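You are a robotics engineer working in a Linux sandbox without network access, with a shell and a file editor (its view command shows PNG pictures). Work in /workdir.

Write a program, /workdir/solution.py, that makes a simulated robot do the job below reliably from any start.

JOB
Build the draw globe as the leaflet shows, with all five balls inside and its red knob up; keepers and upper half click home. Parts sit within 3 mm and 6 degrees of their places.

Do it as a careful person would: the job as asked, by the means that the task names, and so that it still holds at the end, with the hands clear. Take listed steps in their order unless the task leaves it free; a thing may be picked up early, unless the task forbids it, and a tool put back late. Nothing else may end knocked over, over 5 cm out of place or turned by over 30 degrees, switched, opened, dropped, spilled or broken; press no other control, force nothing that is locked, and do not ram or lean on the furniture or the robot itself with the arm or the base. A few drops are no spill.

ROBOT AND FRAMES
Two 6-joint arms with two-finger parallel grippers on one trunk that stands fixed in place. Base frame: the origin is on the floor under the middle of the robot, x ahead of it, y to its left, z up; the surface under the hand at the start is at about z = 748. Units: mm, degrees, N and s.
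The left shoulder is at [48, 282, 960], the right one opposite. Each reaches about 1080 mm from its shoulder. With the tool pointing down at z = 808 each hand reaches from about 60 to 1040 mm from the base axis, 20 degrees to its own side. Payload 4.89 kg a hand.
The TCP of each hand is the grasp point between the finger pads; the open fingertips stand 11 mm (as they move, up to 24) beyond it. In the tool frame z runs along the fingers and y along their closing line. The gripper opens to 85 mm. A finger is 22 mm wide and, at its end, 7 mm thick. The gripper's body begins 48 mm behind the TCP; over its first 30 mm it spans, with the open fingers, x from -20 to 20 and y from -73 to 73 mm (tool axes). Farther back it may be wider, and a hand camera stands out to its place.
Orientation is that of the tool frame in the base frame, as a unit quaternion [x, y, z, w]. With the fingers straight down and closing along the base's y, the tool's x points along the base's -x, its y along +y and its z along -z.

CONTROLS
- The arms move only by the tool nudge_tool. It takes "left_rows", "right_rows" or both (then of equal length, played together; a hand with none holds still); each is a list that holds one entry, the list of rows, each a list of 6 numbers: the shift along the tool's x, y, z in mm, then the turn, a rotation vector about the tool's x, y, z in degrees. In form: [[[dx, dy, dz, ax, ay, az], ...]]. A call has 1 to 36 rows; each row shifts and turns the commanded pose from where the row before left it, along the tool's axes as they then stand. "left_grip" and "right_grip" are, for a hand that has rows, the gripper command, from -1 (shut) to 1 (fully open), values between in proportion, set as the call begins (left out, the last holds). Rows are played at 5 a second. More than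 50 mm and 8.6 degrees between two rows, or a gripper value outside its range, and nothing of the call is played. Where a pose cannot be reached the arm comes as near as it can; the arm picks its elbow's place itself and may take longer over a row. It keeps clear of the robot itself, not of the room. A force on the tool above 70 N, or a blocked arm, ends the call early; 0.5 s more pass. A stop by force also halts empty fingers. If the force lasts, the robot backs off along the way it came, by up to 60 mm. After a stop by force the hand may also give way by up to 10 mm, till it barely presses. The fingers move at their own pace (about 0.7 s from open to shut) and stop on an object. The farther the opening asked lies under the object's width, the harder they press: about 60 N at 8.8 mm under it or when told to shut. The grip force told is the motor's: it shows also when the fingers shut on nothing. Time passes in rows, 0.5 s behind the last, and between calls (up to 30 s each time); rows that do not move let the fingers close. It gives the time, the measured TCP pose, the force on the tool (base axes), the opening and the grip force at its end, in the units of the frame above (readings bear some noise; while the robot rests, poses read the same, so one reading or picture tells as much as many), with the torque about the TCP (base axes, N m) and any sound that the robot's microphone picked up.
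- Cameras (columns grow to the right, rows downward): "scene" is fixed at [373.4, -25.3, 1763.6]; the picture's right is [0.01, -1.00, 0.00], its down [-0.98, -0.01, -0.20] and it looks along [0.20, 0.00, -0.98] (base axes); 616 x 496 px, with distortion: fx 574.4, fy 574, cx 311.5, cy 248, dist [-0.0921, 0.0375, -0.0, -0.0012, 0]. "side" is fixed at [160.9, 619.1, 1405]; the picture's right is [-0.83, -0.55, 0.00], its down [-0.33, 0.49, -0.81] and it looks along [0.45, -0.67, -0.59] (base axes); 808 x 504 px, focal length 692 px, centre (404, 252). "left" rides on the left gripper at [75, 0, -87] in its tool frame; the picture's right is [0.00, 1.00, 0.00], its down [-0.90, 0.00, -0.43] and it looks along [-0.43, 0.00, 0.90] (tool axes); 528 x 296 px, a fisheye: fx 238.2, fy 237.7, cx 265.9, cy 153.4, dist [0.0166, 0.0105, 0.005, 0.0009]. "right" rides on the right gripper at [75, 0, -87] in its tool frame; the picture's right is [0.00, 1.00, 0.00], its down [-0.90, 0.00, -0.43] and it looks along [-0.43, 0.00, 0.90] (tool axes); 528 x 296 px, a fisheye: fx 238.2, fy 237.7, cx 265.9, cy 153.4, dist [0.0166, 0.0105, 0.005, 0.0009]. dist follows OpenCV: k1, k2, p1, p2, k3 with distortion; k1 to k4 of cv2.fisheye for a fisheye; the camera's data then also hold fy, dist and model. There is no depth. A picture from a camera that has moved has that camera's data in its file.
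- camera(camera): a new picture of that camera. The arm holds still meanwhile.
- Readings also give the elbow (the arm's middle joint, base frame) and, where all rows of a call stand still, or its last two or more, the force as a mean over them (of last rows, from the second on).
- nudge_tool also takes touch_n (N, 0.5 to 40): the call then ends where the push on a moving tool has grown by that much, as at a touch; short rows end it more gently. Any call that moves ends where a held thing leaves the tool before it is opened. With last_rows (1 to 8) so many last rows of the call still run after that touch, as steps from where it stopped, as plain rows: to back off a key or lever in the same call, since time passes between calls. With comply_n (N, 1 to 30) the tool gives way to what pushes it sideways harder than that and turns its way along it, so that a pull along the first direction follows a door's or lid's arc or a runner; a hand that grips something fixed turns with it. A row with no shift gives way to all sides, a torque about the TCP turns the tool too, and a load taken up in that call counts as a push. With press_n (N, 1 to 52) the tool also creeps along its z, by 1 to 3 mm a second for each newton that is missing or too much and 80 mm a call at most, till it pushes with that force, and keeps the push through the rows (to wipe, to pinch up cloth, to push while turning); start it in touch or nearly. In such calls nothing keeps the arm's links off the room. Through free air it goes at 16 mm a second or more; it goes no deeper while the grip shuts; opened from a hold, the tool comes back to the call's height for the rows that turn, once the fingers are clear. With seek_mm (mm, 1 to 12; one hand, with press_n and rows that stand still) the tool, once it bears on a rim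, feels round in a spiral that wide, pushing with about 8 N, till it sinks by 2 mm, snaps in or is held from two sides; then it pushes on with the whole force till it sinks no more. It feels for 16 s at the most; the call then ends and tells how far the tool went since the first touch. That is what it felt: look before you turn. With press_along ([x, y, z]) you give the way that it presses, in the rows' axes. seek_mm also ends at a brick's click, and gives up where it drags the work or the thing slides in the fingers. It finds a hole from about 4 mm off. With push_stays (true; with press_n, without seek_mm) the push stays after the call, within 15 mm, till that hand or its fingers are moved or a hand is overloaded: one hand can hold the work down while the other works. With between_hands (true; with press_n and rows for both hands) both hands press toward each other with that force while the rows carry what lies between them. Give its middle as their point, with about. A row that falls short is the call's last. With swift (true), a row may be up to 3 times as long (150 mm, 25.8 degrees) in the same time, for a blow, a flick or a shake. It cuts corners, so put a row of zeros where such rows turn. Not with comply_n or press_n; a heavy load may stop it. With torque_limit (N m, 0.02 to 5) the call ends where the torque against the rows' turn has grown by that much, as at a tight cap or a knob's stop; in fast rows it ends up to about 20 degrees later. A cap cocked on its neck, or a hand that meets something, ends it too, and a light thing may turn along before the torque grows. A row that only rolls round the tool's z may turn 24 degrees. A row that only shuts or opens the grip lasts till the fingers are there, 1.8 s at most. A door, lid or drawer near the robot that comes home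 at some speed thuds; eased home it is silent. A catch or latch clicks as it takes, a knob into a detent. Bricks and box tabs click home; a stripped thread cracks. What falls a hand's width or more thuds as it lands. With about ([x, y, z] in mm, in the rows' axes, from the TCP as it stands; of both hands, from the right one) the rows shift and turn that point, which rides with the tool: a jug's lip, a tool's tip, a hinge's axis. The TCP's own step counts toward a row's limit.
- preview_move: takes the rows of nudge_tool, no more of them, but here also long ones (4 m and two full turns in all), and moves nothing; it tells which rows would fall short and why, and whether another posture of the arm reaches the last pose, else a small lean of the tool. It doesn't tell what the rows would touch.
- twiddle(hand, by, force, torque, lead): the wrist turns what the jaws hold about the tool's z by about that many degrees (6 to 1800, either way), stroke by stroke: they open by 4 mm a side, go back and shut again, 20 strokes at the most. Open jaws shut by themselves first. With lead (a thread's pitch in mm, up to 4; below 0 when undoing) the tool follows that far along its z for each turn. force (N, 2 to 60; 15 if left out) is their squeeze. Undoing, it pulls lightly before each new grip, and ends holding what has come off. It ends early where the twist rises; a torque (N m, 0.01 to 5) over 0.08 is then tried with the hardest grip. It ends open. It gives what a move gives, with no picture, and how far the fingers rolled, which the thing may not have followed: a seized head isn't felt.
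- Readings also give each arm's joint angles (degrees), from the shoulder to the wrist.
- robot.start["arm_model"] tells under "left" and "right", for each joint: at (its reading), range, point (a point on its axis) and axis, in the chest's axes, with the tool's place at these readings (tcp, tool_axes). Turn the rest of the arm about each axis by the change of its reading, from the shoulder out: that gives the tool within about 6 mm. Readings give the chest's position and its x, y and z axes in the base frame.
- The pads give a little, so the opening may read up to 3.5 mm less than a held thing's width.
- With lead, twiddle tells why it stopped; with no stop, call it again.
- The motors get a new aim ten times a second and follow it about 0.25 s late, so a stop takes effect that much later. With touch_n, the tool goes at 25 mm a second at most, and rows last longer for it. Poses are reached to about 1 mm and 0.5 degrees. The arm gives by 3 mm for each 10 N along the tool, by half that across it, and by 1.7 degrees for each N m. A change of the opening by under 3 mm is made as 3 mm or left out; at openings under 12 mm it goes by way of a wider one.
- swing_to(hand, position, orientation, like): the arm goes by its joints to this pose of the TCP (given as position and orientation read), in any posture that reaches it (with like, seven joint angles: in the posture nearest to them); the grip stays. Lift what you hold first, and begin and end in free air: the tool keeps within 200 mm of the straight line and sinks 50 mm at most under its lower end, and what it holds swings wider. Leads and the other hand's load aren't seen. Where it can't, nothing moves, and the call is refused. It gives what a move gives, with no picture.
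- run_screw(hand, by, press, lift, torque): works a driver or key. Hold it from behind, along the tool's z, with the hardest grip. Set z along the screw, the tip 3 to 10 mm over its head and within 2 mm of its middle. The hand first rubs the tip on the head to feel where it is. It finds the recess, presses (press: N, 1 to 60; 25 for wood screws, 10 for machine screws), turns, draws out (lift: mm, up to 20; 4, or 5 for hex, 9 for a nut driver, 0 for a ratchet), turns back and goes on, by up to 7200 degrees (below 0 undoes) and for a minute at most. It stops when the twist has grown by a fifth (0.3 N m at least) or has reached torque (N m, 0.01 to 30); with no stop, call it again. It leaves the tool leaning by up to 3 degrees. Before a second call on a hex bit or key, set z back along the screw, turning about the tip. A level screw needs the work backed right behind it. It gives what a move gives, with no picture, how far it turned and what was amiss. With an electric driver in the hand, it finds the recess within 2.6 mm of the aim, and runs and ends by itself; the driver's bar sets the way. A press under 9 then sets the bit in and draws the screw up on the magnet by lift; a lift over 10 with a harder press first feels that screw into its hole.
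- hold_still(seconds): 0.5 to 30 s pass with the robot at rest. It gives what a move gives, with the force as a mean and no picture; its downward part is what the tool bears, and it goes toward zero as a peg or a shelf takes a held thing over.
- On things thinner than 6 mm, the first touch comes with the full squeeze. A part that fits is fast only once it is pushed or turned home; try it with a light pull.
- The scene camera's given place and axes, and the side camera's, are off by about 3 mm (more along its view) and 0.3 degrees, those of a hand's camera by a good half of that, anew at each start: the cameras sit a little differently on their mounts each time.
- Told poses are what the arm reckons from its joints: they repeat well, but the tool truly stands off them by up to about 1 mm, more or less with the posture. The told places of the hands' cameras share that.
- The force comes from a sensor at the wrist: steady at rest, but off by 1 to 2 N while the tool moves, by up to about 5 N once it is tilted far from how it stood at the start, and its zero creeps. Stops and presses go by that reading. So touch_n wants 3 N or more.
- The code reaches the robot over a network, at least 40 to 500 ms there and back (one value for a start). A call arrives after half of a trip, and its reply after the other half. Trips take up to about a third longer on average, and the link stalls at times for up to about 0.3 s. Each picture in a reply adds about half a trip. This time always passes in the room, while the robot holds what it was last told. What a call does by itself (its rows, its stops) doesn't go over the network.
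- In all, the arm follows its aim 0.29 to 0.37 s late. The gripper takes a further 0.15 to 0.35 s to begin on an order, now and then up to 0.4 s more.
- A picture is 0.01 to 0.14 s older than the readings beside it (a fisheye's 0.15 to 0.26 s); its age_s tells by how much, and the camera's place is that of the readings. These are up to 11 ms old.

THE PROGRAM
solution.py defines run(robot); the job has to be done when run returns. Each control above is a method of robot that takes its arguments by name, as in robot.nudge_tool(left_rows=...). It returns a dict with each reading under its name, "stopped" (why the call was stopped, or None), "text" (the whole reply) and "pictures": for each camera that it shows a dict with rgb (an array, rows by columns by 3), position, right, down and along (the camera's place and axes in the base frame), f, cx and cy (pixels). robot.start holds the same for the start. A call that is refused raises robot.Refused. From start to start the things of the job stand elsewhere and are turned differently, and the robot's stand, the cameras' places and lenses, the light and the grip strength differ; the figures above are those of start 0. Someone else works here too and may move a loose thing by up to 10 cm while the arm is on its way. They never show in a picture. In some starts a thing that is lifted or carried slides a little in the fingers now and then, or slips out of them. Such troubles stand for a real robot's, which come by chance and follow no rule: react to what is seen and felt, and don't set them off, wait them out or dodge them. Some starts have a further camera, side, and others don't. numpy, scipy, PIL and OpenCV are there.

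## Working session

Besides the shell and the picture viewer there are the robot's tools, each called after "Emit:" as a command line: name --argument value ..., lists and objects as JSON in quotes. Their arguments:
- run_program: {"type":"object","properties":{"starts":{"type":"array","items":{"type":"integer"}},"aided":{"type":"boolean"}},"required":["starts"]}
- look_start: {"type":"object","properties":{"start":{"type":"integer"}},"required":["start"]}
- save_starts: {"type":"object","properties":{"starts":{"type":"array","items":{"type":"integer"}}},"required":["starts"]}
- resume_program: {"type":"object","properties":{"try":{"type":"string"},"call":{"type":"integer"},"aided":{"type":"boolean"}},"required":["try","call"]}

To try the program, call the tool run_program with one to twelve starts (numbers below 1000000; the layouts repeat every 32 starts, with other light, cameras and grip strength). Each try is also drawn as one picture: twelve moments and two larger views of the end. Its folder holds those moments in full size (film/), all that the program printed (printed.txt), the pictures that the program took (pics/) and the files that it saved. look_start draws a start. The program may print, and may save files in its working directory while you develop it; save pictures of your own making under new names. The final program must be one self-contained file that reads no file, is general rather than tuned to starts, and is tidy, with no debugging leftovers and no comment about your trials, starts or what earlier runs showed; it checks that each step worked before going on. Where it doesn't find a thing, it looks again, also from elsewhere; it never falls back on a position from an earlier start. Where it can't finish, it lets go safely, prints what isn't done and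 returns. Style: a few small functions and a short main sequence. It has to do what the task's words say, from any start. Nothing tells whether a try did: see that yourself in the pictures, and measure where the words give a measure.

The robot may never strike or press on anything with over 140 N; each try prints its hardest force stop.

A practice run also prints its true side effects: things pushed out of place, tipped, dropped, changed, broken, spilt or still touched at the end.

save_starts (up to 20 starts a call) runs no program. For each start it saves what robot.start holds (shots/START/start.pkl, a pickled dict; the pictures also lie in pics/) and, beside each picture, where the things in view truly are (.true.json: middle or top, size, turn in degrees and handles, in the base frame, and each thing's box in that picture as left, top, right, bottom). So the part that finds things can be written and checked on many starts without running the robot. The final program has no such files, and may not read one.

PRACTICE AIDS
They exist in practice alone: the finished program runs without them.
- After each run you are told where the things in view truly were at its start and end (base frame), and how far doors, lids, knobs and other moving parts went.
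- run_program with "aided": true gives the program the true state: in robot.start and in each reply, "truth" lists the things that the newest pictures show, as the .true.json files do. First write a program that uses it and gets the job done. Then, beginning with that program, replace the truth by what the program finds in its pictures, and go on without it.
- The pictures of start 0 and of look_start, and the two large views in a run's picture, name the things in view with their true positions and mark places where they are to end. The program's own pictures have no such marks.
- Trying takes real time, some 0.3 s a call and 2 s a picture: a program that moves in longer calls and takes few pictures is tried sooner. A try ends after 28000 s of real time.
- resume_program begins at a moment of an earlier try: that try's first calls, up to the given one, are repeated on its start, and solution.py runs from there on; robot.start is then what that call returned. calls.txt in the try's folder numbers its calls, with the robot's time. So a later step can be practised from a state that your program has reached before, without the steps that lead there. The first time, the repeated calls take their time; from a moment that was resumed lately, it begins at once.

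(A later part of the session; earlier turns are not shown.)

Emit:
run_program --starts '[1004,1009,1010,1011,1012,1013,1014,1015,1016]' --aided false

```text
start 1004: the program ran to its end; ended at 862 s after 365 calls; force stops 0; side effects: none; picture: runs/030_start1004/film.png
truly, at the start (base frame, mm): draw globe base middle [640.0, 30.0, 752.0], turned -90.0 degrees; forked upright middle [529.0, 109.0, 799.0], turned 58.0 degrees; forked upright middle [453.0, -35.0, 799.0], turned 100.0 degrees; lower globe half middle [705.0, 238.0, 779.0], turned -90.0 degrees; number ball middle [532.0, -220.0, 755.0], turned 66.0 degrees; number ball middle [526.0, -11.0, 747.0], turned -168.0 degrees; number ball middle [451.0, -273.0, 747.0], turned 34.0 degrees; number ball middle [505.0, -21.0, 747.0], turned -41.0 degrees; number ball middle [740.0, 12.0, 747.0], turned 52.0 degrees; hand wheel middle [749.0, 99.0, 761.0], turned -179.0 degrees; axle keeper middle [531.0, 355.0, 748.0], turned 59.0 degrees; axle keeper middle [461.0, 97.0, 748.0], turned -142.0 degrees; upper globe half middle [706.0, -158.0, 785.0], turned -165.0 degrees; batter funnel middle [705.0, -415.0, 800.0], turned -90.0 degrees; folded blue t-shirt middle [606.0, 508.0, 791.0], turned -90.0 degrees; drip catcher middle [580.0, -380.0, 761.0], turned -90.0 degrees
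truly, at the end (base frame, mm): draw globe base middle [640.0, 30.0, 752.0], turned -90.0 degrees; forked upright middle [641.0, 103.0, 805.0], turned 90.0 degrees; forked upright middle [640.0, -43.0, 805.0], turned 90.0 degrees; lower globe half middle [640.0, 32.0, 825.0], turned -90.0 degrees; number ball middle [638.0, 19.0, 813.0], turned 19.0 degrees; number ball middle [630.0, 32.0, 813.0], turned -121.0 degrees; number ball middle [645.0, 32.0, 813.0], turned -26.0 degrees; number ball middle [639.0, 45.0, 813.0], turned 48.0 degrees; number ball middle [660.0, 32.0, 817.0], turned -79.0 degrees; hand wheel middle [641.0, -60.0, 850.0], turned 90.0 degrees; axle keeper middle [641.0, 103.0, 867.0], turned 89.0 degrees; axle keeper middle [640.0, -43.0, 867.0], turned 90.0 degrees; upper globe half middle [641.0, 32.0, 888.0], turned -115.0 degrees; folded blue t-shirt middle [606.0, 508.0, 791.0], turned -90.0 degrees; folded blue t-shirt middle [608.0, 515.0, 771.0], turned -89.0 degrees; bridge bar middle [510.0, -625.0, 754.0], turned -90.0 degrees
The draw globe is built.

start 1009: the program ran to its end; ended at 1098 s after 405 calls; force stops 0; side effects: none; picture: runs/030_start1009/film.png
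truly, at the start (base frame, mm): draw globe base middle [668.0, -7.0, 752.0], turned 173.0 degrees; forked upright middle [526.0, 36.0, 756.0], turned 90.0 degrees; forked upright middle [484.0, -91.0, 799.0], turned 86.0 degrees; lower globe half middle [705.0, 188.0, 779.0], turned -90.0 degrees; number ball middle [570.0, -203.0, 762.0], turned -6.0 degrees; number ball middle [528.0, -369.0, 747.0], turned -36.0 degrees; number ball middle [515.0, -230.0, 762.0], turned -14.0 degrees; number ball middle [541.0, 196.0, 755.0], turned 5.0 degrees; number ball middle [439.0, -195.0, 747.0], turned -10.0 degrees; hand wheel middle [480.0, 51.0, 748.0], turned 89.0 degrees; axle keeper middle [461.0, 221.0, 748.0], turned 33.0 degrees; axle keeper middle [618.0, 101.0, 755.0], turned -90.0 degrees; upper globe half middle [660.0, -256.0, 785.0], turned 75.0 degrees; batter funnel middle [705.0, -465.0, 800.0], turned -90.0 degrees; drip catcher middle [580.0, -430.0, 761.0], turned -90.0 degrees; folded blue t-shirt middle [606.0, 458.0, 791.0], turned -90.0 degrees
truly, at the end (base frame, mm): draw globe base middle [669.0, -7.0, 752.0], turned 173.0 degrees; forked upright middle [741.0, -16.0, 805.0], turned 173.0 degrees; forked upright middle [596.0, 2.0, 805.0], turned 173.0 degrees; lower globe half middle [669.0, -7.0, 825.0], turned 173.0 degrees; number ball middle [674.0, -20.0, 813.0], turned 0.0 degrees; number ball middle [658.0, 1.0, 813.0], turned 111.0 degrees; number ball middle [672.0, -5.0, 813.0], turned -20.0 degrees; number ball middle [659.0, -14.0, 813.0], turned -48.0 degrees; number ball middle [670.0, 10.0, 815.0], turned -166.0 degrees; hand wheel middle [578.0, 4.0, 850.0], turned 173.0 degrees; axle keeper middle [596.0, 2.0, 867.0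], turned 173.0 degrees; axle keeper middle [741.0, -16.0, 867.0], turned 173.0 degrees; upper globe half middle [669.0, -7.0, 888.0], turned 92.0 degrees; folded blue t-shirt middle [606.0, 458.0, 791.0], turned -90.0 degrees; thumb nut middle [510.0, -505.0, 756.0], turned -90.0 degrees; folded blue t-shirt middle [608.0, 465.0, 771.0], turned -89.0 degrees
The draw globe is built.

start 1010: the program ran to its end; ended at 1070 s after 449 calls; force stops 0; side effects: none; picture: runs/030_start1010/film.png
truly, at the start (base frame, mm): draw globe base middle [604.0, -50.0, 752.0], turned -2.0 degrees; forked upright middle [438.0, 176.0, 807.0], turned 70.0 degrees; forked upright middle [489.0, 162.0, 807.0], turned -18.0 degrees; lower globe half middle [713.0, 267.0, 779.0], turned 179.0 degrees; number ball middle [465.0, -353.0, 747.0], turned -28.0 degrees; number ball middle [677.0, -137.0, 747.0], turned 48.0 degrees; number ball middle [423.0, -123.0, 747.0], turned 70.0 degrees; number ball middle [464.0, -73.0, 747.0], turned -122.0 degrees; number ball middle [693.0, 38.0, 747.0], turned -101.0 degrees; hand wheel middle [499.0, -359.0, 761.0], turned -121.0 degrees; axle keeper middle [444.0, 54.0, 748.0], turned 15.0 degrees; axle keeper middle [702.0, 83.0, 748.0], turned 146.0 degrees; upper globe half middle [609.0, -267.0, 785.0], turned 157.0 degrees; batter funnel middle [655.0, -465.0, 800.0], turned -90.0 degrees; drip catcher middle [530.0, -430.0, 761.0], turned -90.0 degrees; thumb nut middle [460.0, -430.0, 756.0], turned -90.0 degrees
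truly, at the end (base frame, mm): draw globe base middle [604.0, -52.0, 752.0], turned -2.0 degrees; forked upright middle [531.0, -49.0, 805.0], turned -2.0 degrees; forked upright middle [676.0, -54.0, 805.0], turned 178.0 degrees; lower globe half middle [602.0, -51.0, 825.0], turned 178.0 degrees; number ball middle [609.0, -63.0, 813.0], turned 47.0 degrees; number ball middle [594.0, -61.0, 813.0], turned -132.0 degrees; number ball middle [615.0, -50.0, 813.0], turned -126.0 degrees; number ball middle [603.0, -41.0, 813.0], turned -147.0 degrees; number ball middle [590.0, -47.0, 813.0], turned 78.0 degrees; hand wheel middle [694.0, -54.0, 850.0], turned 178.0 degrees; axle keeper middle [531.0, -49.0, 867.0], turned 178.0 degrees; axle keeper middle [677.0, -54.0, 867.0], turned 178.0 degrees; upper globe half middle [602.0, -52.0, 888.0], turned -161.0 degrees; folded blue t-shirt middle [556.0, 458.0, 791.0], turned -90.0 degrees; batter funnel middle [655.0, -465.0, 800.0], turned -90.0 degrees; thumb nut middle [460.0, -505.0, 756.0], turned -90.0 degrees
The draw globe is built.

start 1011: the program ran to its end; ended at 1114 s after 436 calls; force stops 0; side effects: none; picture: runs/030_start1011/film.png
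truly, at the start (base frame, mm): draw globe base middle [697.0, 27.0, 752.0], turned -92.0 degrees; forked upright middle [593.0, 349.0, 799.0], turned -95.0 degrees; forked upright middle [507.0, 182.0, 799.0], turned -179.0 degrees; lower globe half middle [755.0, 238.0, 779.0], turned -90.0 degrees; number ball middle [671.0, 147.0, 747.0], turned -23.0 degrees; number ball middle [806.0, -238.0, 755.0], turned 175.0 degrees; number ball middle [567.0, 3.0, 751.0], turned -89.0 degrees; number ball middle [787.0, 93.0, 747.0], turned 174.0 degrees; number ball middle [493.0, -153.0, 747.0], turned -123.0 degrees; hand wheel middle [543.0, 124.0, 761.0], turned 111.0 degrees; axle keeper middle [604.0, 158.0, 756.0], turned -79.0 degrees; axle keeper middle [603.0, 117.0, 748.0], turned 60.0 degrees; upper globe half middle [704.0, -179.0, 785.0], turned -90.0 degrees; batter funnel middle [755.0, -415.0, 800.0], turned -90.0 degrees; drip catcher middle [630.0, -380.0, 761.0], turned -90.0 degrees; thumb nut middle [560.0, -380.0, 756.0], turned -90.0 degrees
truly, at the end (base frame, mm): draw globe base middle [697.0, 27.0, 752.0], turned -92.0 degrees; forked upright middle [700.0, 100.0, 805.0], turned -92.0 degrees; forked upright middle [694.0, -46.0, 805.0], turned -92.0 degrees; lower globe half middle [697.0, 27.0, 825.0], turned -92.0 degrees; number ball middle [685.0, 21.0, 813.0], turned 85.0 degrees; number ball middle [688.0, 36.0, 813.0], turned 158.0 degrees; number ball middle [699.0, 27.0, 818.0], turned -3.0 degrees; number ball middle [712.0, 34.0, 815.0], turned 56.0 degrees; number ball middle [697.0, 13.0, 813.0], turned 6.0 degrees; hand wheel middle [694.0, -65.0, 850.0], turned -92.0 degrees; axle keeper middle [700.0, 100.0, 867.0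], turned 87.0 degrees; axle keeper middle [694.0, -46.0, 867.0], turned 88.0 degrees; upper globe half middle [697.0, 27.0, 888.0], turned -61.0 degrees; folded blue t-shirt middle [656.0, 508.0, 791.0], turned -90.0 degrees; bridge bar middle [560.0, -625.0, 754.0], turned -90.0 degrees; thumb nut middle [560.0, -455.0, 756.0], turned -90.0 degrees
The draw globe is built.

start 1012: the program ran to its end; ended at 1160 s after 458 calls; force stops 0; side effects: none; picture: runs/030_start1012/film.png
truly, at the start (base frame, mm): draw globe base middle [690.0, 30.0, 752.0], turned -90.0 degrees; forked upright middle [808.0, -14.0, 799.0], turned -77.0 degrees; forked upright middle [507.0, -58.0, 799.0], turned 63.0 degrees; lower globe half middle [755.0, 238.0, 779.0], turned -90.0 degrees; number ball middle [539.0, -295.0, 747.0], turned -2.0 degrees; number ball middle [614.0, -277.0, 747.0], turned -149.0 degrees; number ball middle [576.0, -304.0, 747.0], turned -7.0 degrees; number ball middle [794.0, -83.0, 747.0], turned -110.0 degrees; number ball middle [707.0, -87.0, 747.0], turned -161.0 degrees; hand wheel middle [530.0, -11.0, 761.0], turned -108.0 degrees; axle keeper middle [531.0, 352.0, 748.0], turned 135.0 degrees; axle keeper middle [582.0, -54.0, 748.0], turned 167.0 degrees; upper globe half middle [713.0, -181.0, 785.0], turned -84.0 degrees; folded blue t-shirt middle [656.0, 508.0, 791.0], turned -90.0 degrees; folded blue t-shirt middle [658.0, 515.0, 771.0], turned -89.0 degrees; draw globe leaflet middle [941.0, 30.0, 873.0], turned -90.0 degrees
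truly, at the end (base frame, mm): draw globe base middle [690.0, 34.0, 752.0], turned -90.0 degrees; forked upright middle [691.0, 107.0, 805.0], turned -90.0 degrees; forked upright middle [690.0, -39.0, 805.0], turned 90.0 degrees; lower globe half middle [690.0, 36.0, 825.0], turned -90.0 degrees; number ball middle [701.0, 31.0, 813.0], turned -11.0 degrees; number ball middle [698.0, 45.0, 813.0], turned -57.0 degrees; number ball middle [678.0, 33.0, 813.0], turned 23.0 degrees; number ball middle [688.0, 23.0, 813.0], turned 71.0 degrees; number ball middle [683.0, 47.0, 813.0], turned 164.0 degrees; hand wheel middle [690.0, -55.0, 850.0], turned -90.0 degrees; axle keeper middle [691.0, 107.0, 867.0], turned 90.0 degrees; axle keeper middle [690.0, -39.0, 867.0], turned -90.0 degrees; upper globe half middle [690.0, 36.0, 888.0], turned -47.0 degrees; folded blue t-shirt middle [656.0, 508.0, 791.0], turned -90.0 degrees; bridge bar middle [560.0, -625.0, 754.0], turned -90.0 degrees; thumb nut middle [560.0, -455.0, 756.0], turned -90.0 degrees
keeper: it was moved
The draw globe is built.

start 1013: the program ran to its end; ended at 1045 s after 424 calls; force stops 0; side effects: none; picture: runs/030_start1013/film.png
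truly, at the start (base frame, mm): draw globe base middle [690.0, -20.0, 752.0], turned -90.0 degrees; forked upright middle [791.0, 36.0, 799.0], turned 37.0 degrees; forked upright middle [582.0, -109.0, 799.0], turned -2.0 degrees; lower globe half middle [755.0, 188.0, 779.0], turned -90.0 degrees; number ball middle [735.0, -171.0, 755.0], turned 27.0 degrees; number ball middle [551.0, 3.0, 751.0], turned 163.0 degrees; number ball middle [809.0, -84.0, 747.0], turned -149.0 degrees; number ball middle [786.0, -173.0, 755.0], turned 116.0 degrees; number ball middle [608.0, -347.0, 747.0], turned 64.0 degrees; hand wheel middle [495.0, -70.0, 748.0], turned -139.0 degrees; axle keeper middle [529.0, 69.0, 748.0], turned -167.0 degrees; axle keeper middle [542.0, 194.0, 756.0], turned 96.0 degrees; upper globe half middle [773.0, -295.0, 785.0], turned 88.0 degrees; batter funnel middle [755.0, -465.0, 800.0], turned -90.0 degrees; drip catcher middle [630.0, -430.0, 761.0], turned -90.0 degrees; folded blue t-shirt middle [656.0, 458.0, 791.0], turned -90.0 degrees
truly, at the end (base frame, mm): draw globe base middle [691.0, -20.0, 752.0], turned -90.0 degrees; forked upright middle [691.0, 53.0, 805.0], turned 90.0 degrees; forked upright middle [690.0, -93.0, 805.0], turned -90.0 degrees; lower globe half middle [690.0, -20.0, 825.0], turned -90.0 degrees; number ball middle [680.0, -20.0, 813.0], turned -32.0 degrees; number ball middle [688.0, -7.0, 813.0], turned -43.0 degrees; number ball middle [687.0, -33.0, 813.0], turned -97.0 degrees; number ball middle [701.0, -13.0, 813.0], turned 162.0 degrees; number ball middle [701.0, -28.0, 813.0], turned 161.0 degrees; hand wheel middle [690.0, -112.0, 850.0], turned 90.0 degrees; axle keeper middle [690.0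, -93.0, 867.0], turned 90.0 degrees; axle keeper middle [691.0, 53.0, 867.0], turned 89.0 degrees; upper globe half middle [690.0, -20.0, 888.0], turned 67.0 degrees; thumb nut middle [560.0, -505.0, 756.0], turned -90.0 degrees; folded blue t-shirt middle [656.0, 458.0, 791.0], turned -90.0 degrees; thumb nut middle [560.0, -430.0, 756.0], turned -90.0 degrees
hand wheel: it was moved
The draw globe is built.

start 1014: the program ran to its end; ended at 891 s after 384 calls; force stops 0; side effects: none; picture: runs/030_start1014/film.png
truly, at the start (base frame, mm): draw globe base middle [690.0, 80.0, 752.0], turned -90.0 degrees; forked upright middle [562.0, 408.0, 799.0], turned 40.0 degrees; forked upright middle [604.0, 161.0, 799.0], turned 55.0 degrees; lower globe half middle [755.0, 288.0, 779.0], turned -90.0 degrees; number ball middle [528.0, 23.0, 747.0], turned -72.0 degrees; number ball middle [667.0, -91.0, 755.0], turned 97.0 degrees; number ball middle [514.0, -143.0, 747.0], turned -163.0 degrees; number ball middle [794.0, 70.0, 747.0], turned -144.0 degrees; number ball middle [621.0, -75.0, 755.0], turned 144.0 degrees; hand wheel middle [526.0, -22.0, 761.0], turned -15.0 degrees; axle keeper middle [521.0, 184.0, 748.0], turned -17.0 degrees; axle keeper middle [591.0, 244.0, 756.0], turned -152.0 degrees; upper globe half middle [760.0, -145.0, 785.0], turned -90.0 degrees; thumb nut middle [560.0, -330.0, 756.0], turned -90.0 degrees; drip catcher middle [630.0, -330.0, 761.0], turned -90.0 degrees; batter funnel middle [755.0, -365.0, 800.0], turned -90.0 degrees
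truly, at the end (base frame, mm): draw globe base middle [691.0, 80.0, 752.0], turned -90.0 degrees; forked upright middle [690.0, 154.0, 805.0], turned 90.0 degrees; forked upright middle [691.0, 7.0, 805.0], turned 90.0 degrees; lower globe half middle [690.0, 81.0, 825.0], turned -90.0 degrees; number ball middle [682.0, 88.0, 813.0], turned 34.0 degrees; number ball middle [696.0, 93.0, 813.0], turned 38.0 degrees; number ball middle [694.0, 68.0, 813.0], turned -172.0 degrees; number ball middle [679.0, 73.0, 813.0], turned -7.0 degrees; number ball middle [703.0, 80.0, 813.0], turned -141.0 degrees; hand wheel middle [691.0, -12.0, 850.0], turned 90.0 degrees; axle keeper middle [691.0, 7.0, 867.0], turned -89.0 degrees; axle keeper middle [690.0, 154.0, 867.0], turned 90.0 degrees; upper globe half middle [692.0, 81.0, 888.0], turned -58.0 degrees; folded blue t-shirt middle [656.0, 558.0, 791.0], turned -90.0 degrees; bridge bar middle [560.0, -575.0, 754.0], turned -90.0 degrees; folded blue t-shirt middle [658.0, 565.0, 771.0], turned -89.0 degrees
upright: it slipped out of the fingers
The draw globe is built.

start 1015: the program ran to its end; ended at 972 s after 410 calls; force stops 0; side effects: none; picture: runs/030_start1015/film.png
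truly, at the start (base frame, mm): draw globe base middle [690.0, 80.0, 752.0], turned -90.0 degrees; forked upright middle [662.0, 367.0, 807.0], turned -166.0 degrees; forked upright middle [785.0, 144.0, 799.0], turned -28.0 degrees; lower globe half middle [755.0, 288.0, 779.0], turned -90.0 degrees; number ball middle [500.0, -212.0, 747.0], turned -21.0 degrees; number ball middle [592.0, -180.0, 755.0], turned -1.0 degrees; number ball middle [541.0, 119.0, 747.0], turned 42.0 degrees; number ball middle [788.0, -227.0, 747.0], turned 35.0 degrees; number ball middle [789.0, -26.0, 747.0], turned 162.0 degrees; hand wheel middle [592.0, 154.0, 761.0], turned 177.0 degrees; axle keeper middle [607.0, 301.0, 756.0], turned 29.0 degrees; axle keeper middle [575.0, 3.0, 748.0], turned 157.0 degrees; upper globe half middle [709.0, -131.0, 785.0], turned -82.0 degrees; batter funnel middle [755.0, -365.0, 800.0], turned -90.0 degrees; folded blue t-shirt middle [656.0, 558.0, 791.0], turned -90.0 degrees; drip catcher middle [630.0, -330.0, 761.0], turned -90.0 degrees
truly, at the end (base frame, mm): draw globe base middle [690.0, 80.0, 752.0], turned -90.0 degrees; forked upright middle [690.0, 153.0, 805.0], turned -90.0 degrees; forked upright middle [690.0, 7.0, 805.0], turned -90.0 degrees; lower globe half middle [691.0, 82.0, 825.0], turned -90.0 degrees; number ball middle [678.0, 86.0, 813.0], turned -110.0 degrees; number ball middle [698.0, 71.0, 813.0], turned 74.0 degrees; number ball middle [693.0, 95.0, 813.0], turned -127.0 degrees; number ball middle [683.0, 71.0, 813.0], turned 148.0 degrees; number ball middle [691.0, 82.0, 820.0], turned 77.0 degrees; hand wheel middle [690.0, -10.0, 850.0], turned 90.0 degrees; axle keeper middle [690.0, 154.0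, 867.0], turned 90.0 degrees; axle keeper middle [690.0, 7.0, 867.0], turned -89.0 degrees; upper globe half middle [690.0, 82.0, 888.0], turned -56.0 degrees; folded blue t-shirt middle [656.0, 558.0, 791.0], turned -90.0 degrees; bridge bar middle [560.0, -575.0, 754.0], turned -90.0 degrees; folded blue t-shirt middle [658.0, 565.0, 771.0], turned -89.0 degrees
The draw globe is built.

start 1016: the program ran to its end; ended at 1028 s after 400 calls; force stops 0; side effects: none; picture: runs/030_start1016/film.png
truly, at the start (base frame, mm): draw globe base middle [648.0, 128.0, 752.0], turned -89.0 degrees; forked upright middle [740.0, 189.0, 799.0], turned -34.0 degrees; forked upright middle [606.0, 451.0, 799.0], turned -103.0 degrees; lower globe half middle [705.0, 338.0, 779.0], turned -90.0 degrees; number ball middle [520.0, 129.0, 751.0], turned -168.0 degrees; number ball middle [449.0, 117.0, 747.0], turned 98.0 degrees; number ball middle [555.0, -61.0, 755.0], turned -108.0 degrees; number ball middle [503.0, -71.0, 755.0], turned -55.0 degrees; number ball middle [522.0, 189.0, 747.0], turned -24.0 degrees; hand wheel middle [540.0, 46.0, 761.0], turned 105.0 degrees; axle keeper middle [471.0, 217.0, 748.0], turned -109.0 degrees; axle keeper middle [563.0, 235.0, 750.0], turned -90.0 degrees; upper globe half middle [657.0, -57.0, 785.0], turned 71.0 degrees; batter funnel middle [705.0, -315.0, 800.0], turned -90.0 degrees; drip catcher middle [580.0, -280.0, 761.0], turned -90.0 degrees; thumb nut middle [510.0, -280.0, 756.0], turned -90.0 degrees
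truly, at the end (base frame, mm): draw globe base middle [648.0, 127.0, 752.0], turned -89.0 degrees; forked upright middle [650.0, 55.0, 805.0], turned -89.0 degrees; forked upright middle [647.0, 201.0, 805.0], turned -89.0 degrees; lower globe half middle [649.0, 129.0, 825.0], turned -89.0 degrees; number ball middle [638.0, 137.0, 813.0], turned 162.0 degrees; number ball middle [652.0, 116.0, 813.0], turned -178.0 degrees; number ball middle [653.0, 141.0, 813.0], turned -110.0 degrees; number ball middle [638.0, 122.0, 813.0], turned -43.0 degrees; number ball middle [661.0, 128.0, 813.0], turned 139.0 degrees; hand wheel middle [651.0, 37.0, 850.0], turned -89.0 degrees; axle keeper middle [647.0, 201.0, 867.0], turned 91.0 degrees; axle keeper middle [650.0, 55.0, 867.0], turned 92.0 degrees; upper globe half middle [649.0, 129.0, 888.0], turned 85.0 degrees; folded blue t-shirt middle [606.0, 608.0, 791.0], turned -90.0 degrees; bridge bar middle [510.0, -525.0, 754.0], turned -90.0 degrees; folded blue t-shirt middle [608.0, 615.0, 771.0], turned -89.0 degrees
The draw globe is built.
```

```bash
cd /workdir && cmp solution.py final_v2.py && echo same; cat > ends.py <<'E'
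import cv2,glob,sys,numpy as np
ims=[]
for d in sorted(glob.glob(f'/workdir/runs/{sys.argv[1]}_*')):
    im=cv2.imread(d+'/film.png')[400:600,960:1280][20:190,60:280]; im=cv2.resize(im,None,fx=2,fy=2,interpolation=cv2.INTER_CUBIC)
    F=sorted(glob.glob(d+'/pics/*.png'),key=lambda f:int(f.split('/')[-1].split('_')[0]))
    im=cv2.resize(cv2.imread(F[-1])[0:230,116:416],None,fx=1.3,fy=1.3,interpolation=cv2.INTER_CUBIC)
    ims.append(cv2.putText(im,d.split('start')[-1],(5,22),0,.7,(0,0,255),2))
ims+=[0*ims[0]]*(-len(ims)%3)
cv2.imwrite('/workdir/v/a.png',np.vstack([np.hstack(ims[i:i+3]) for i in range(0,len(ims),3)]))
E
python ends.py 030
```

```text
same
```

View /workdir/v/a.png

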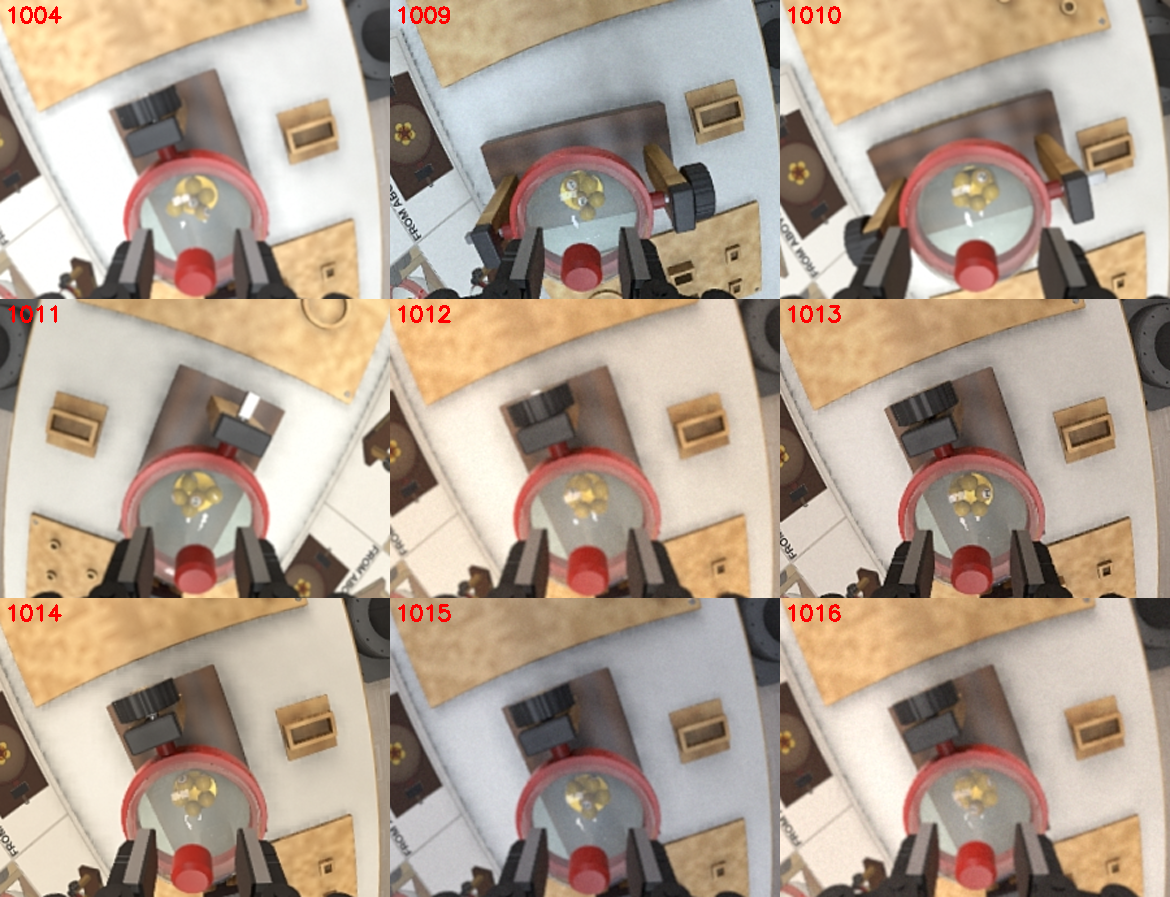

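Emit:
run_program --starts '[1017,1018,1019,1020,1021,1022,1023,1024,1025]' --aided false

```text
start 1017: the program ran to its end; ended at 1326 s after 526 calls; force stops 0; side effects: none; picture: runs/031_start1017/film.png
truly, at the start (base frame, mm): draw globe base middle [691.0, -28.0, 752.0], turned -91.0 degrees; forked upright middle [619.0, 133.0, 807.0], turned -81.0 degrees; forked upright middle [614.0, 226.0, 807.0], turned 152.0 degrees; lower globe half middle [755.0, 188.0, 779.0], turned -90.0 degrees; number ball middle [636.0, -173.0, 755.0], turned 116.0 degrees; number ball middle [592.0, -197.0, 755.0], turned 66.0 degrees; number ball middle [493.0, -143.0, 747.0], turned -24.0 degrees; number ball middle [573.0, 122.0, 755.0], turned -128.0 degrees; number ball middle [747.0, -350.0, 747.0], turned -10.0 degrees; hand wheel middle [571.0, -97.0, 761.0], turned 121.0 degrees; axle keeper middle [598.0, 45.0, 748.0], turned 105.0 degrees; axle keeper middle [531.0, 243.0, 756.0], turned 174.0 degrees; upper globe half middle [760.0, -245.0, 785.0], turned -90.0 degrees; thumb nut middle [560.0, -430.0, 756.0], turned -90.0 degrees; drip catcher middle [630.0, -430.0, 761.0], turned -90.0 degrees; batter funnel middle [755.0, -465.0, 800.0], turned -90.0 degrees
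truly, at the end (base frame, mm): draw globe base middle [693.0, 8.0, 752.0], turned -92.0 degrees; forked upright middle [691.0, -64.0, 805.0], turned -92.0 degrees; forked upright middle [696.0, 81.0, 805.0], turned 88.0 degrees; lower globe half middle [693.0, 10.0, 825.0], turned -92.0 degrees; number ball middle [692.0, -4.0, 813.0], turned -166.0 degrees; number ball middle [679.0, 11.0, 813.0], turned 104.0 degrees; number ball middle [693.0, 10.0, 819.0], turned 13.0 degrees; number ball middle [692.0, 23.0, 813.0], turned -42.0 degrees; number ball middle [705.0, 16.0, 813.0], turned 179.0 degrees; hand wheel middle [689.0, -83.0, 850.0], turned -92.0 degrees; axle keeper middle [691.0, -65.0, 867.0], turned 88.0 degrees; axle keeper middle [696.0, 81.0, 867.0], turned 88.0 degrees; upper globe half middle [693.0, 10.0, 888.0], turned -113.0 degrees; thumb nut middle [560.0, -505.0, 756.0], turned -90.0 degrees; folded blue t-shirt middle [656.0, 458.0, 791.0], turned -90.0 degrees; thumb nut middle [560.0, -430.0, 756.0], turned -90.0 degrees
keeper: it slipped out of the fingers
keeper: it slid in the fingers
hand wheel: it does not go in
The draw globe is built.

start 1018: the program ran to its end; ended at 1168 s after 483 calls; force stops 0; side effects: none; picture: runs/031_start1018/film.png
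truly, at the start (base frame, mm): draw globe base middle [622.0, 67.0, 752.0], turned -89.0 degrees; forked upright middle [562.0, 420.0, 784.0], turned 0.0 degrees; forked upright middle [461.0, 259.0, 799.0], turned -171.0 degrees; lower globe half middle [705.0, 288.0, 779.0], turned -90.0 degrees; number ball middle [587.0, -165.0, 755.0], turned 97.0 degrees; number ball middle [456.0, -200.0, 747.0], turned -93.0 degrees; number ball middle [439.0, -13.0, 747.0], turned -14.0 degrees; number ball middle [733.0, 70.0, 747.0], turned -43.0 degrees; number ball middle [519.0, -273.0, 747.0], turned 96.0 degrees; hand wheel middle [494.0, 11.0, 761.0], turned -123.0 degrees; axle keeper middle [509.0, 153.0, 748.0], turned -168.0 degrees; axle keeper middle [460.0, 169.0, 748.0], turned 139.0 degrees; upper globe half middle [686.0, -154.0, 785.0], turned -6.0 degrees; batter funnel middle [705.0, -365.0, 800.0], turned -90.0 degrees; drip catcher middle [580.0, -330.0, 761.0], turned -90.0 degrees; thumb nut middle [510.0, -330.0, 756.0], turned -90.0 degrees
truly, at the end (base frame, mm): draw globe base middle [622.0, 68.0, 752.0], turned -89.0 degrees; forked upright middle [620.0, 141.0, 805.0], turned -89.0 degrees; forked upright middle [622.0, -5.0, 805.0], turned -89.0 degrees; lower globe half middle [621.0, 69.0, 825.0], turned -89.0 degrees; number ball middle [625.0, 56.0, 813.0], turned 144.0 degrees; number ball middle [602.0, 69.0, 817.0], turned -130.0 degrees; number ball middle [617.0, 69.0, 813.0], turned -76.0 degrees; number ball middle [632.0, 71.0, 813.0], turned 57.0 degrees; number ball middle [622.0, 83.0, 813.0], turned -34.0 degrees; hand wheel middle [623.0, -23.0, 850.0], turned -89.0 degrees; axle keeper middle [622.0, -5.0, 867.0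], turned -89.0 degrees; axle keeper middle [620.0, 141.0, 867.0], turned 91.0 degrees; upper globe half middle [622.0, 69.0, 888.0], turned 4.0 degrees; folded blue t-shirt middle [606.0, 558.0, 791.0], turned -90.0 degrees; bridge bar middle [510.0, -575.0, 754.0], turned -90.0 degrees; folded blue t-shirt middle [608.0, 565.0, 771.0], turned -89.0 degrees
The draw globe is built.

start 1019: the program ran to its end; ended at 1027 s after 405 calls; force stops 0; side effects: none; picture: runs/031_start1019/film.png
truly, at the start (base frame, mm): draw globe base middle [690.0, 130.0, 752.0], turned -90.0 degrees; forked upright middle [806.0, 153.0, 799.0], turned 48.0 degrees; forked upright middle [587.0, 363.0, 807.0], turned 81.0 degrees; lower globe half middle [755.0, 338.0, 779.0], turned -90.0 degrees; number ball middle [811.0, 33.0, 747.0], turned 152.0 degrees; number ball middle [501.0, 254.0, 747.0], turned 38.0 degrees; number ball middle [598.0, 167.0, 747.0], turned 46.0 degrees; number ball middle [625.0, -85.0, 755.0], turned -86.0 degrees; number ball middle [516.0, -86.0, 747.0], turned 135.0 degrees; hand wheel middle [537.0, 57.0, 761.0], turned -124.0 degrees; axle keeper middle [595.0, 44.0, 748.0], turned -109.0 degrees; axle keeper middle [662.0, 432.0, 753.0], turned 90.0 degrees; upper globe half middle [730.0, -135.0, 785.0], turned -68.0 degrees; batter funnel middle [755.0, -315.0, 800.0], turned -90.0 degrees; drip catcher middle [630.0, -280.0, 761.0], turned -90.0 degrees; thumb nut middle [560.0, -280.0, 756.0], turned -90.0 degrees
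truly, at the end (base frame, mm): draw globe base middle [690.0, 130.0, 752.0], turned -90.0 degrees; forked upright middle [690.0, 57.0, 805.0], turned 90.0 degrees; forked upright middle [690.0, 203.0, 805.0], turned 90.0 degrees; lower globe half middle [690.0, 132.0, 825.0], turned -90.0 degrees; number ball middle [700.0, 123.0, 813.0], turned 158.0 degrees; number ball middle [701.0, 138.0, 813.0], turned -12.0 degrees; number ball middle [685.0, 120.0, 813.0], turned 18.0 degrees; number ball middle [678.0, 133.0, 813.0], turned 120.0 degrees; number ball middle [687.0, 144.0, 813.0], turned 177.0 degrees; hand wheel middle [690.0, 40.0, 850.0], turned 90.0 degrees; axle keeper middle [690.0, 203.0, 867.0], turned 90.0 degrees; axle keeper middle [690.0, 57.0, 867.0], turned -90.0 degrees; upper globe half middle [691.0, 132.0, 888.0], turned -85.0 degrees; folded blue t-shirt middle [656.0, 608.0, 791.0], turned -90.0 degrees; bridge bar middle [560.0, -525.0, 754.0], turned -90.0 degrees; folded blue t-shirt middle [658.0, 615.0, 771.0], turned -89.0 degrees
The draw globe is built.

start 1020: the program ran to its end; ended at 1245 s after 448 calls; force stops 0; side effects: none; picture: runs/031_start1020/film.png
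truly, at the start (base frame, mm): draw globe base middle [690.0, 80.0, 752.0], turned -90.0 degrees; forked upright middle [660.0, 408.0, 799.0], turned -37.0 degrees; forked upright middle [555.0, 8.0, 799.0], turned 7.0 degrees; lower globe half middle [755.0, 288.0, 779.0], turned -90.0 degrees; number ball middle [770.0, 150.0, 747.0], turned -61.0 degrees; number ball middle [579.0, -269.0, 747.0], turned 18.0 degrees; number ball middle [550.0, -70.0, 755.0], turned -169.0 degrees; number ball middle [595.0, 137.0, 747.0], turned 130.0 degrees; number ball middle [608.0, 22.0, 747.0], turned -128.0 degrees; hand wheel middle [794.0, 29.0, 761.0], turned -76.0 degrees; axle keeper middle [589.0, 192.0, 753.0], turned -73.0 degrees; axle keeper middle [513.0, 352.0, 748.0], turned -8.0 degrees; upper globe half middle [721.0, -133.0, 785.0], turned -69.0 degrees; thumb nut middle [560.0, -330.0, 756.0], turned -90.0 degrees; drip catcher middle [630.0, -330.0, 761.0], turned -90.0 degrees; batter funnel middle [755.0, -365.0, 800.0], turned -90.0 degrees
truly, at the end (base frame, mm): draw globe base middle [690.0, 80.0, 752.0], turned -90.0 degrees; forked upright middle [690.0, 153.0, 805.0], turned -90.0 degrees; forked upright middle [690.0, 7.0, 805.0], turned 90.0 degrees; lower globe half middle [690.0, 82.0, 825.0], turned -90.0 degrees; number ball middle [705.0, 79.0, 814.0], turned 91.0 degrees; number ball middle [684.0, 94.0, 813.0], turned -13.0 degrees; number ball middle [691.0, 82.0, 819.0], turned -170.0 degrees; number ball middle [677.0, 80.0, 813.0], turned 33.0 degrees; number ball middle [687.0, 69.0, 813.0], turned -23.0 degrees; hand wheel middle [690.0, -10.0, 850.0], turned -90.0 degrees; axle keeper middle [690.0, 153.0, 867.0], turned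 90.0 degrees; axle keeper middle [690.0, 7.0, 867.0], turned -90.0 degrees; upper globe half middle [690.0, 82.0, 888.0], turned -81.0 degrees; folded blue t-shirt middle [656.0, 558.0, 791.0], turned -90.0 degrees; bridge bar middle [560.0, -575.0, 754.0], turned -90.0 degrees; folded blue t-shirt middle [658.0, 565.0, 771.0], turned -89.0 degrees
making room: it was moved
making room: the fingers met something
hand wheel: it slid in the fingers
The draw globe is built.

start 1021: the program ran to its end; ended at 1153 s after 476 calls; force stops 0; side effects: none; picture: runs/031_start1021/film.png
truly, at the start (base frame, mm): draw globe base middle [723.0, 35.0, 752.0], turned 8.0 degrees; forked upright middle [588.0, 122.0, 799.0], turned 106.0 degrees; forked upright middle [539.0, 354.0, 799.0], turned -113.0 degrees; lower globe half middle [755.0, 238.0, 779.0], turned -90.0 degrees; number ball middle [514.0, -51.0, 747.0], turned -49.0 degrees; number ball middle [491.0, 82.0, 747.0], turned 179.0 degrees; number ball middle [547.0, -36.0, 747.0], turned 70.0 degrees; number ball middle [532.0, -285.0, 747.0], turned 149.0 degrees; number ball middle [807.0, -56.0, 747.0], turned 92.0 degrees; hand wheel middle [515.0, 153.0, 761.0], turned 19.0 degrees; axle keeper middle [501.0, 205.0, 748.0], turned 85.0 degrees; axle keeper middle [693.0, 365.0, 748.0], turned -87.0 degrees; upper globe half middle [715.0, -177.0, 785.0], turned -75.0 degrees; thumb nut middle [560.0, -380.0, 756.0], turned -90.0 degrees; drip catcher middle [630.0, -380.0, 761.0], turned -90.0 degrees; batter funnel middle [755.0, -415.0, 800.0], turned -90.0 degrees
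truly, at the end (base frame, mm): draw globe base middle [698.0, 31.0, 752.0], turned 8.0 degrees; forked upright middle [771.0, 41.0, 805.0], turned 8.0 degrees; forked upright middle [626.0, 20.0, 805.0], turned -172.0 degrees; lower globe half middle [699.0, 31.0, 825.0], turned -172.0 degrees; number ball middle [711.0, 27.0, 813.0], turned -138.0 degrees; number ball middle [686.0, 26.0, 813.0], turned -99.0 degrees; number ball middle [692.0, 40.0, 813.0], turned 95.0 degrees; number ball middle [707.0, 41.0, 813.0], turned -176.0 degrees; number ball middle [699.0, 18.0, 813.0], turned -171.0 degrees; hand wheel middle [789.0, 44.0, 850.0], turned 8.0 degrees; axle keeper middle [771.0, 41.0, 867.0], turned -172.0 degrees; axle keeper middle [626.0, 20.0, 867.0], turned -171.0 degrees; upper globe half middle [699.0, 30.0, 888.0], turned -29.0 degrees; folded blue t-shirt middle [656.0, 508.0, 791.0], turned -90.0 degrees; bridge bar middle [560.0, -625.0, 754.0], turned -90.0 degrees; thumb nut middle [560.0, -455.0, 756.0], turned -90.0 degrees
keeper: it was moved
ball: it was moved
The draw globe is built.

start 1022: the program ran to its end; ended at 1200 s after 455 calls; force stops 0; side effects: none; picture: runs/031_start1022/film.png
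truly, at the start (base frame, mm): draw globe base middle [690.0, 30.0, 752.0], turned -90.0 degrees; forked upright middle [511.0, 341.0, 799.0], turned 148.0 degrees; forked upright middle [528.0, 101.0, 799.0], turned 134.0 degrees; lower globe half middle [701.0, 268.0, 779.0], turned -78.0 degrees; number ball middle [611.0, -166.0, 755.0], turned -30.0 degrees; number ball middle [519.0, -313.0, 747.0], turned -51.0 degrees; number ball middle [578.0, -10.0, 747.0], turned 2.0 degrees; number ball middle [771.0, 44.0, 747.0], turned 151.0 degrees; number ball middle [805.0, -165.0, 755.0], turned -76.0 degrees; hand wheel middle [676.0, -289.0, 761.0], turned -126.0 degrees; axle keeper middle [592.0, 103.0, 748.0], turned 176.0 degrees; axle keeper middle [499.0, 42.0, 748.0], turned -14.0 degrees; upper globe half middle [713.0, -146.0, 785.0], turned 73.0 degrees; batter funnel middle [755.0, -415.0, 800.0], turned -90.0 degrees; drip catcher middle [630.0, -380.0, 761.0], turned -90.0 degrees; thumb nut middle [560.0, -380.0, 756.0], turned -90.0 degrees
truly, at the end (base frame, mm): draw globe base middle [688.0, 32.0, 752.0], turned -90.0 degrees; forked upright middle [689.0, 105.0, 805.0], turned 90.0 degrees; forked upright middle [688.0, -42.0, 805.0], turned 90.0 degrees; lower globe half middle [689.0, 31.0, 825.0], turned -90.0 degrees; number ball middle [686.0, 18.0, 813.0], turned -107.0 degrees; number ball middle [700.0, 24.0, 813.0], turned 60.0 degrees; number ball middle [689.0, 49.0, 816.0], turned -21.0 degrees; number ball middle [690.0, 35.0, 813.0], turned 35.0 degrees; number ball middle [675.0, 30.0, 813.0], turned -69.0 degrees; hand wheel middle [688.0, -60.0, 850.0], turned -90.0 degrees; axle keeper middle [688.0, -42.0, 867.0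], turned 88.0 degrees; axle keeper middle [689.0, 105.0, 867.0], turned 90.0 degrees; upper globe half middle [688.0, 31.0, 888.0], turned 57.0 degrees; folded blue t-shirt middle [656.0, 508.0, 791.0], turned -90.0 degrees; bridge bar middle [560.0, -625.0, 754.0], turned -90.0 degrees; thumb nut middle [560.0, -455.0, 756.0], turned -90.0 degrees
The draw globe is built.

start 1023: the program ran to its end; ended at 1034 s after 433 calls; force stops 0; side effects: none; picture: runs/031_start1023/film.png
truly, at the start (base frame, mm): draw globe base middle [649.0, 71.0, 752.0], turned -87.0 degrees; forked upright middle [489.0, 407.0, 799.0], turned -47.0 degrees; forked upright middle [554.0, 325.0, 807.0], turned 36.0 degrees; lower globe half middle [705.0, 288.0, 779.0], turned -90.0 degrees; number ball middle [771.0, 84.0, 747.0], turned 37.0 degrees; number ball middle [455.0, -264.0, 747.0], turned -30.0 degrees; number ball middle [526.0, 117.0, 747.0], turned 115.0 degrees; number ball middle [656.0, -76.0, 755.0], turned -140.0 degrees; number ball middle [547.0, 20.0, 747.0], turned -56.0 degrees; hand wheel middle [474.0, 143.0, 761.0], turned 68.0 degrees; axle keeper middle [459.0, 345.0, 748.0], turned -55.0 degrees; axle keeper middle [494.0, 17.0, 748.0], turned -59.0 degrees; upper globe half middle [668.0, -163.0, 785.0], turned 98.0 degrees; folded blue t-shirt middle [606.0, 558.0, 791.0], turned -90.0 degrees; folded blue t-shirt middle [608.0, 565.0, 771.0], turned -89.0 degrees; batter funnel middle [705.0, -365.0, 800.0], turned -90.0 degrees
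truly, at the end (base frame, mm): draw globe base middle [649.0, 71.0, 752.0], turned -87.0 degrees; forked upright middle [646.0, 144.0, 805.0], turned -87.0 degrees; forked upright middle [652.0, -2.0, 805.0], turned 93.0 degrees; lower globe half middle [649.0, 73.0, 825.0], turned -88.0 degrees; number ball middle [655.0, 61.0, 813.0], turned -3.0 degrees; number ball middle [653.0, 85.0, 813.0], turned 46.0 degrees; number ball middle [633.0, 72.0, 815.0], turned 32.0 degrees; number ball middle [663.0, 74.0, 813.0], turned 156.0 degrees; number ball middle [648.0, 72.0, 818.0], turned -64.0 degrees; hand wheel middle [654.0, -20.0, 850.0], turned -88.0 degrees; axle keeper middle [652.0, -2.0, 867.0], turned 93.0 degrees; axle keeper middle [646.0, 144.0, 867.0], turned 92.0 degrees; upper globe half middle [650.0, 73.0, 888.0], turned 134.0 degrees; folded blue t-shirt middle [606.0, 558.0, 791.0], turned -90.0 degrees; bridge bar middle [510.0, -575.0, 754.0], turned -90.0 degrees; folded blue t-shirt middle [608.0, 565.0, 771.0], turned -89.0 degrees
ball: the fingers met something
The draw globe is built.

start 1024: the program ran to its end; ended at 1047 s after 374 calls; force stops 0; side effects: none; picture: runs/031_start1024/film.png
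truly, at the start (base frame, mm): draw globe base middle [664.0, 65.0, 752.0], turned -180.0 degrees; forked upright middle [617.0, 310.0, 807.0], turned -48.0 degrees; forked upright middle [539.0, -79.0, 799.0], turned -79.0 degrees; lower globe half middle [705.0, 238.0, 779.0], turned -90.0 degrees; number ball middle [488.0, -72.0, 747.0], turned -140.0 degrees; number ball middle [670.0, -113.0, 755.0], turned -159.0 degrees; number ball middle [550.0, -41.0, 747.0], turned -144.0 degrees; number ball middle [729.0, -286.0, 747.0], turned -175.0 degrees; number ball middle [586.0, -182.0, 755.0], turned -18.0 degrees; hand wheel middle [742.0, -49.0, 761.0], turned -46.0 degrees; axle keeper middle [483.0, 159.0, 756.0], turned -108.0 degrees; axle keeper middle [497.0, 99.0, 748.0], turned -70.0 degrees; upper globe half middle [710.0, -195.0, 785.0], turned -90.0 degrees; folded blue t-shirt middle [606.0, 508.0, 791.0], turned -90.0 degrees; folded blue t-shirt middle [608.0, 515.0, 771.0], turned -89.0 degrees; folded blue t-shirt middle [596.0, 509.0, 750.0], turned -91.0 degrees
truly, at the end (base frame, mm): draw globe base middle [664.0, 65.0, 752.0], turned -180.0 degrees; forked upright middle [592.0, 65.0, 805.0], turned -180.0 degrees; forked upright middle [738.0, 65.0, 805.0], turned 0.0 degrees; lower globe half middle [666.0, 64.0, 825.0], turned -180.0 degrees; number ball middle [678.0, 74.0, 814.0], turned 61.0 degrees; number ball middle [673.0, 52.0, 813.0], turned -15.0 degrees; number ball middle [667.0, 65.0, 819.0], turned -102.0 degrees; number ball middle [658.0, 54.0, 813.0], turned -17.0 degrees; number ball middle [654.0, 68.0, 813.0], turned -28.0 degrees; hand wheel middle [574.0, 64.0, 850.0], turned 180.0 degrees; axle keeper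 middle [592.0, 65.0, 867.0], turned 180.0 degrees; axle keeper middle [738.0, 65.0, 867.0], turned 180.0 degrees; upper globe half middle [666.0, 65.0, 888.0], turned -115.0 degrees; folded blue t-shirt middle [606.0, 508.0, 791.0], turned -90.0 degrees; bridge bar middle [510.0, -625.0, 754.0], turned -90.0 degrees; folded blue t-shirt middle [608.0, 515.0, 771.0], turned -89.0 degrees
The draw globe is built.

start 1025: the program ran to its end; ended at 1043 s after 406 calls; force stops 0; side effects: none; picture: runs/031_start1025/film.png
truly, at the start (base frame, mm): draw globe base middle [627.0, -23.0, 752.0], turned -92.0 degrees; forked upright middle [514.0, 329.0, 780.0], turned -92.0 degrees; forked upright middle [462.0, 174.0, 799.0], turned 114.0 degrees; lower globe half middle [705.0, 188.0, 779.0], turned -90.0 degrees; number ball middle [470.0, -120.0, 747.0], turned 157.0 degrees; number ball middle [454.0, -291.0, 747.0], turned 35.0 degrees; number ball middle [619.0, -160.0, 755.0], turned -151.0 degrees; number ball middle [439.0, 63.0, 747.0], turned 176.0 degrees; number ball middle [504.0, 49.0, 747.0], turned -70.0 degrees; hand wheel middle [526.0, -109.0, 761.0], turned -117.0 degrees; axle keeper middle [574.0, 265.0, 756.0], turned 49.0 degrees; axle keeper middle [747.0, 13.0, 748.0], turned 139.0 degrees; upper globe half middle [595.0, -261.0, 785.0], turned -177.0 degrees; drip catcher middle [580.0, -430.0, 761.0], turned -90.0 degrees; thumb nut middle [510.0, -430.0, 756.0], turned -90.0 degrees; batter funnel middle [705.0, -465.0, 800.0], turned -90.0 degrees
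truly, at the end (base frame, mm): draw globe base middle [625.0, -25.0, 752.0], turned -92.0 degrees; forked upright middle [623.0, -98.0, 805.0], turned 88.0 degrees; forked upright middle [628.0, 48.0, 805.0], turned 88.0 degrees; lower globe half middle [626.0, -23.0, 825.0], turned -92.0 degrees; number ball middle [628.0, -21.0, 813.0], turned 177.0 degrees; number ball middle [617.0, -33.0, 813.0], turned 99.0 degrees; number ball middle [632.0, -36.0, 813.0], turned -95.0 degrees; number ball middle [613.0, -19.0, 813.0], turned 64.0 degrees; number ball middle [635.0, -8.0, 816.0], turned -27.0 degrees; hand wheel middle [623.0, -116.0, 850.0], turned -92.0 degrees; axle keeper middle [628.0, 48.0, 867.0], turned 88.0 degrees; axle keeper middle [623.0, -98.0, 867.0], turned 88.0 degrees; upper globe half middle [626.0, -23.0, 888.0], turned -139.0 degrees; folded blue t-shirt middle [606.0, 458.0, 791.0], turned -90.0 degrees; thumb nut middle [510.0, -505.0, 756.0], turned -90.0 degrees; folded blue t-shirt middle [608.0, 465.0, 771.0], turned -89.0 degrees
The draw globe is built.
```

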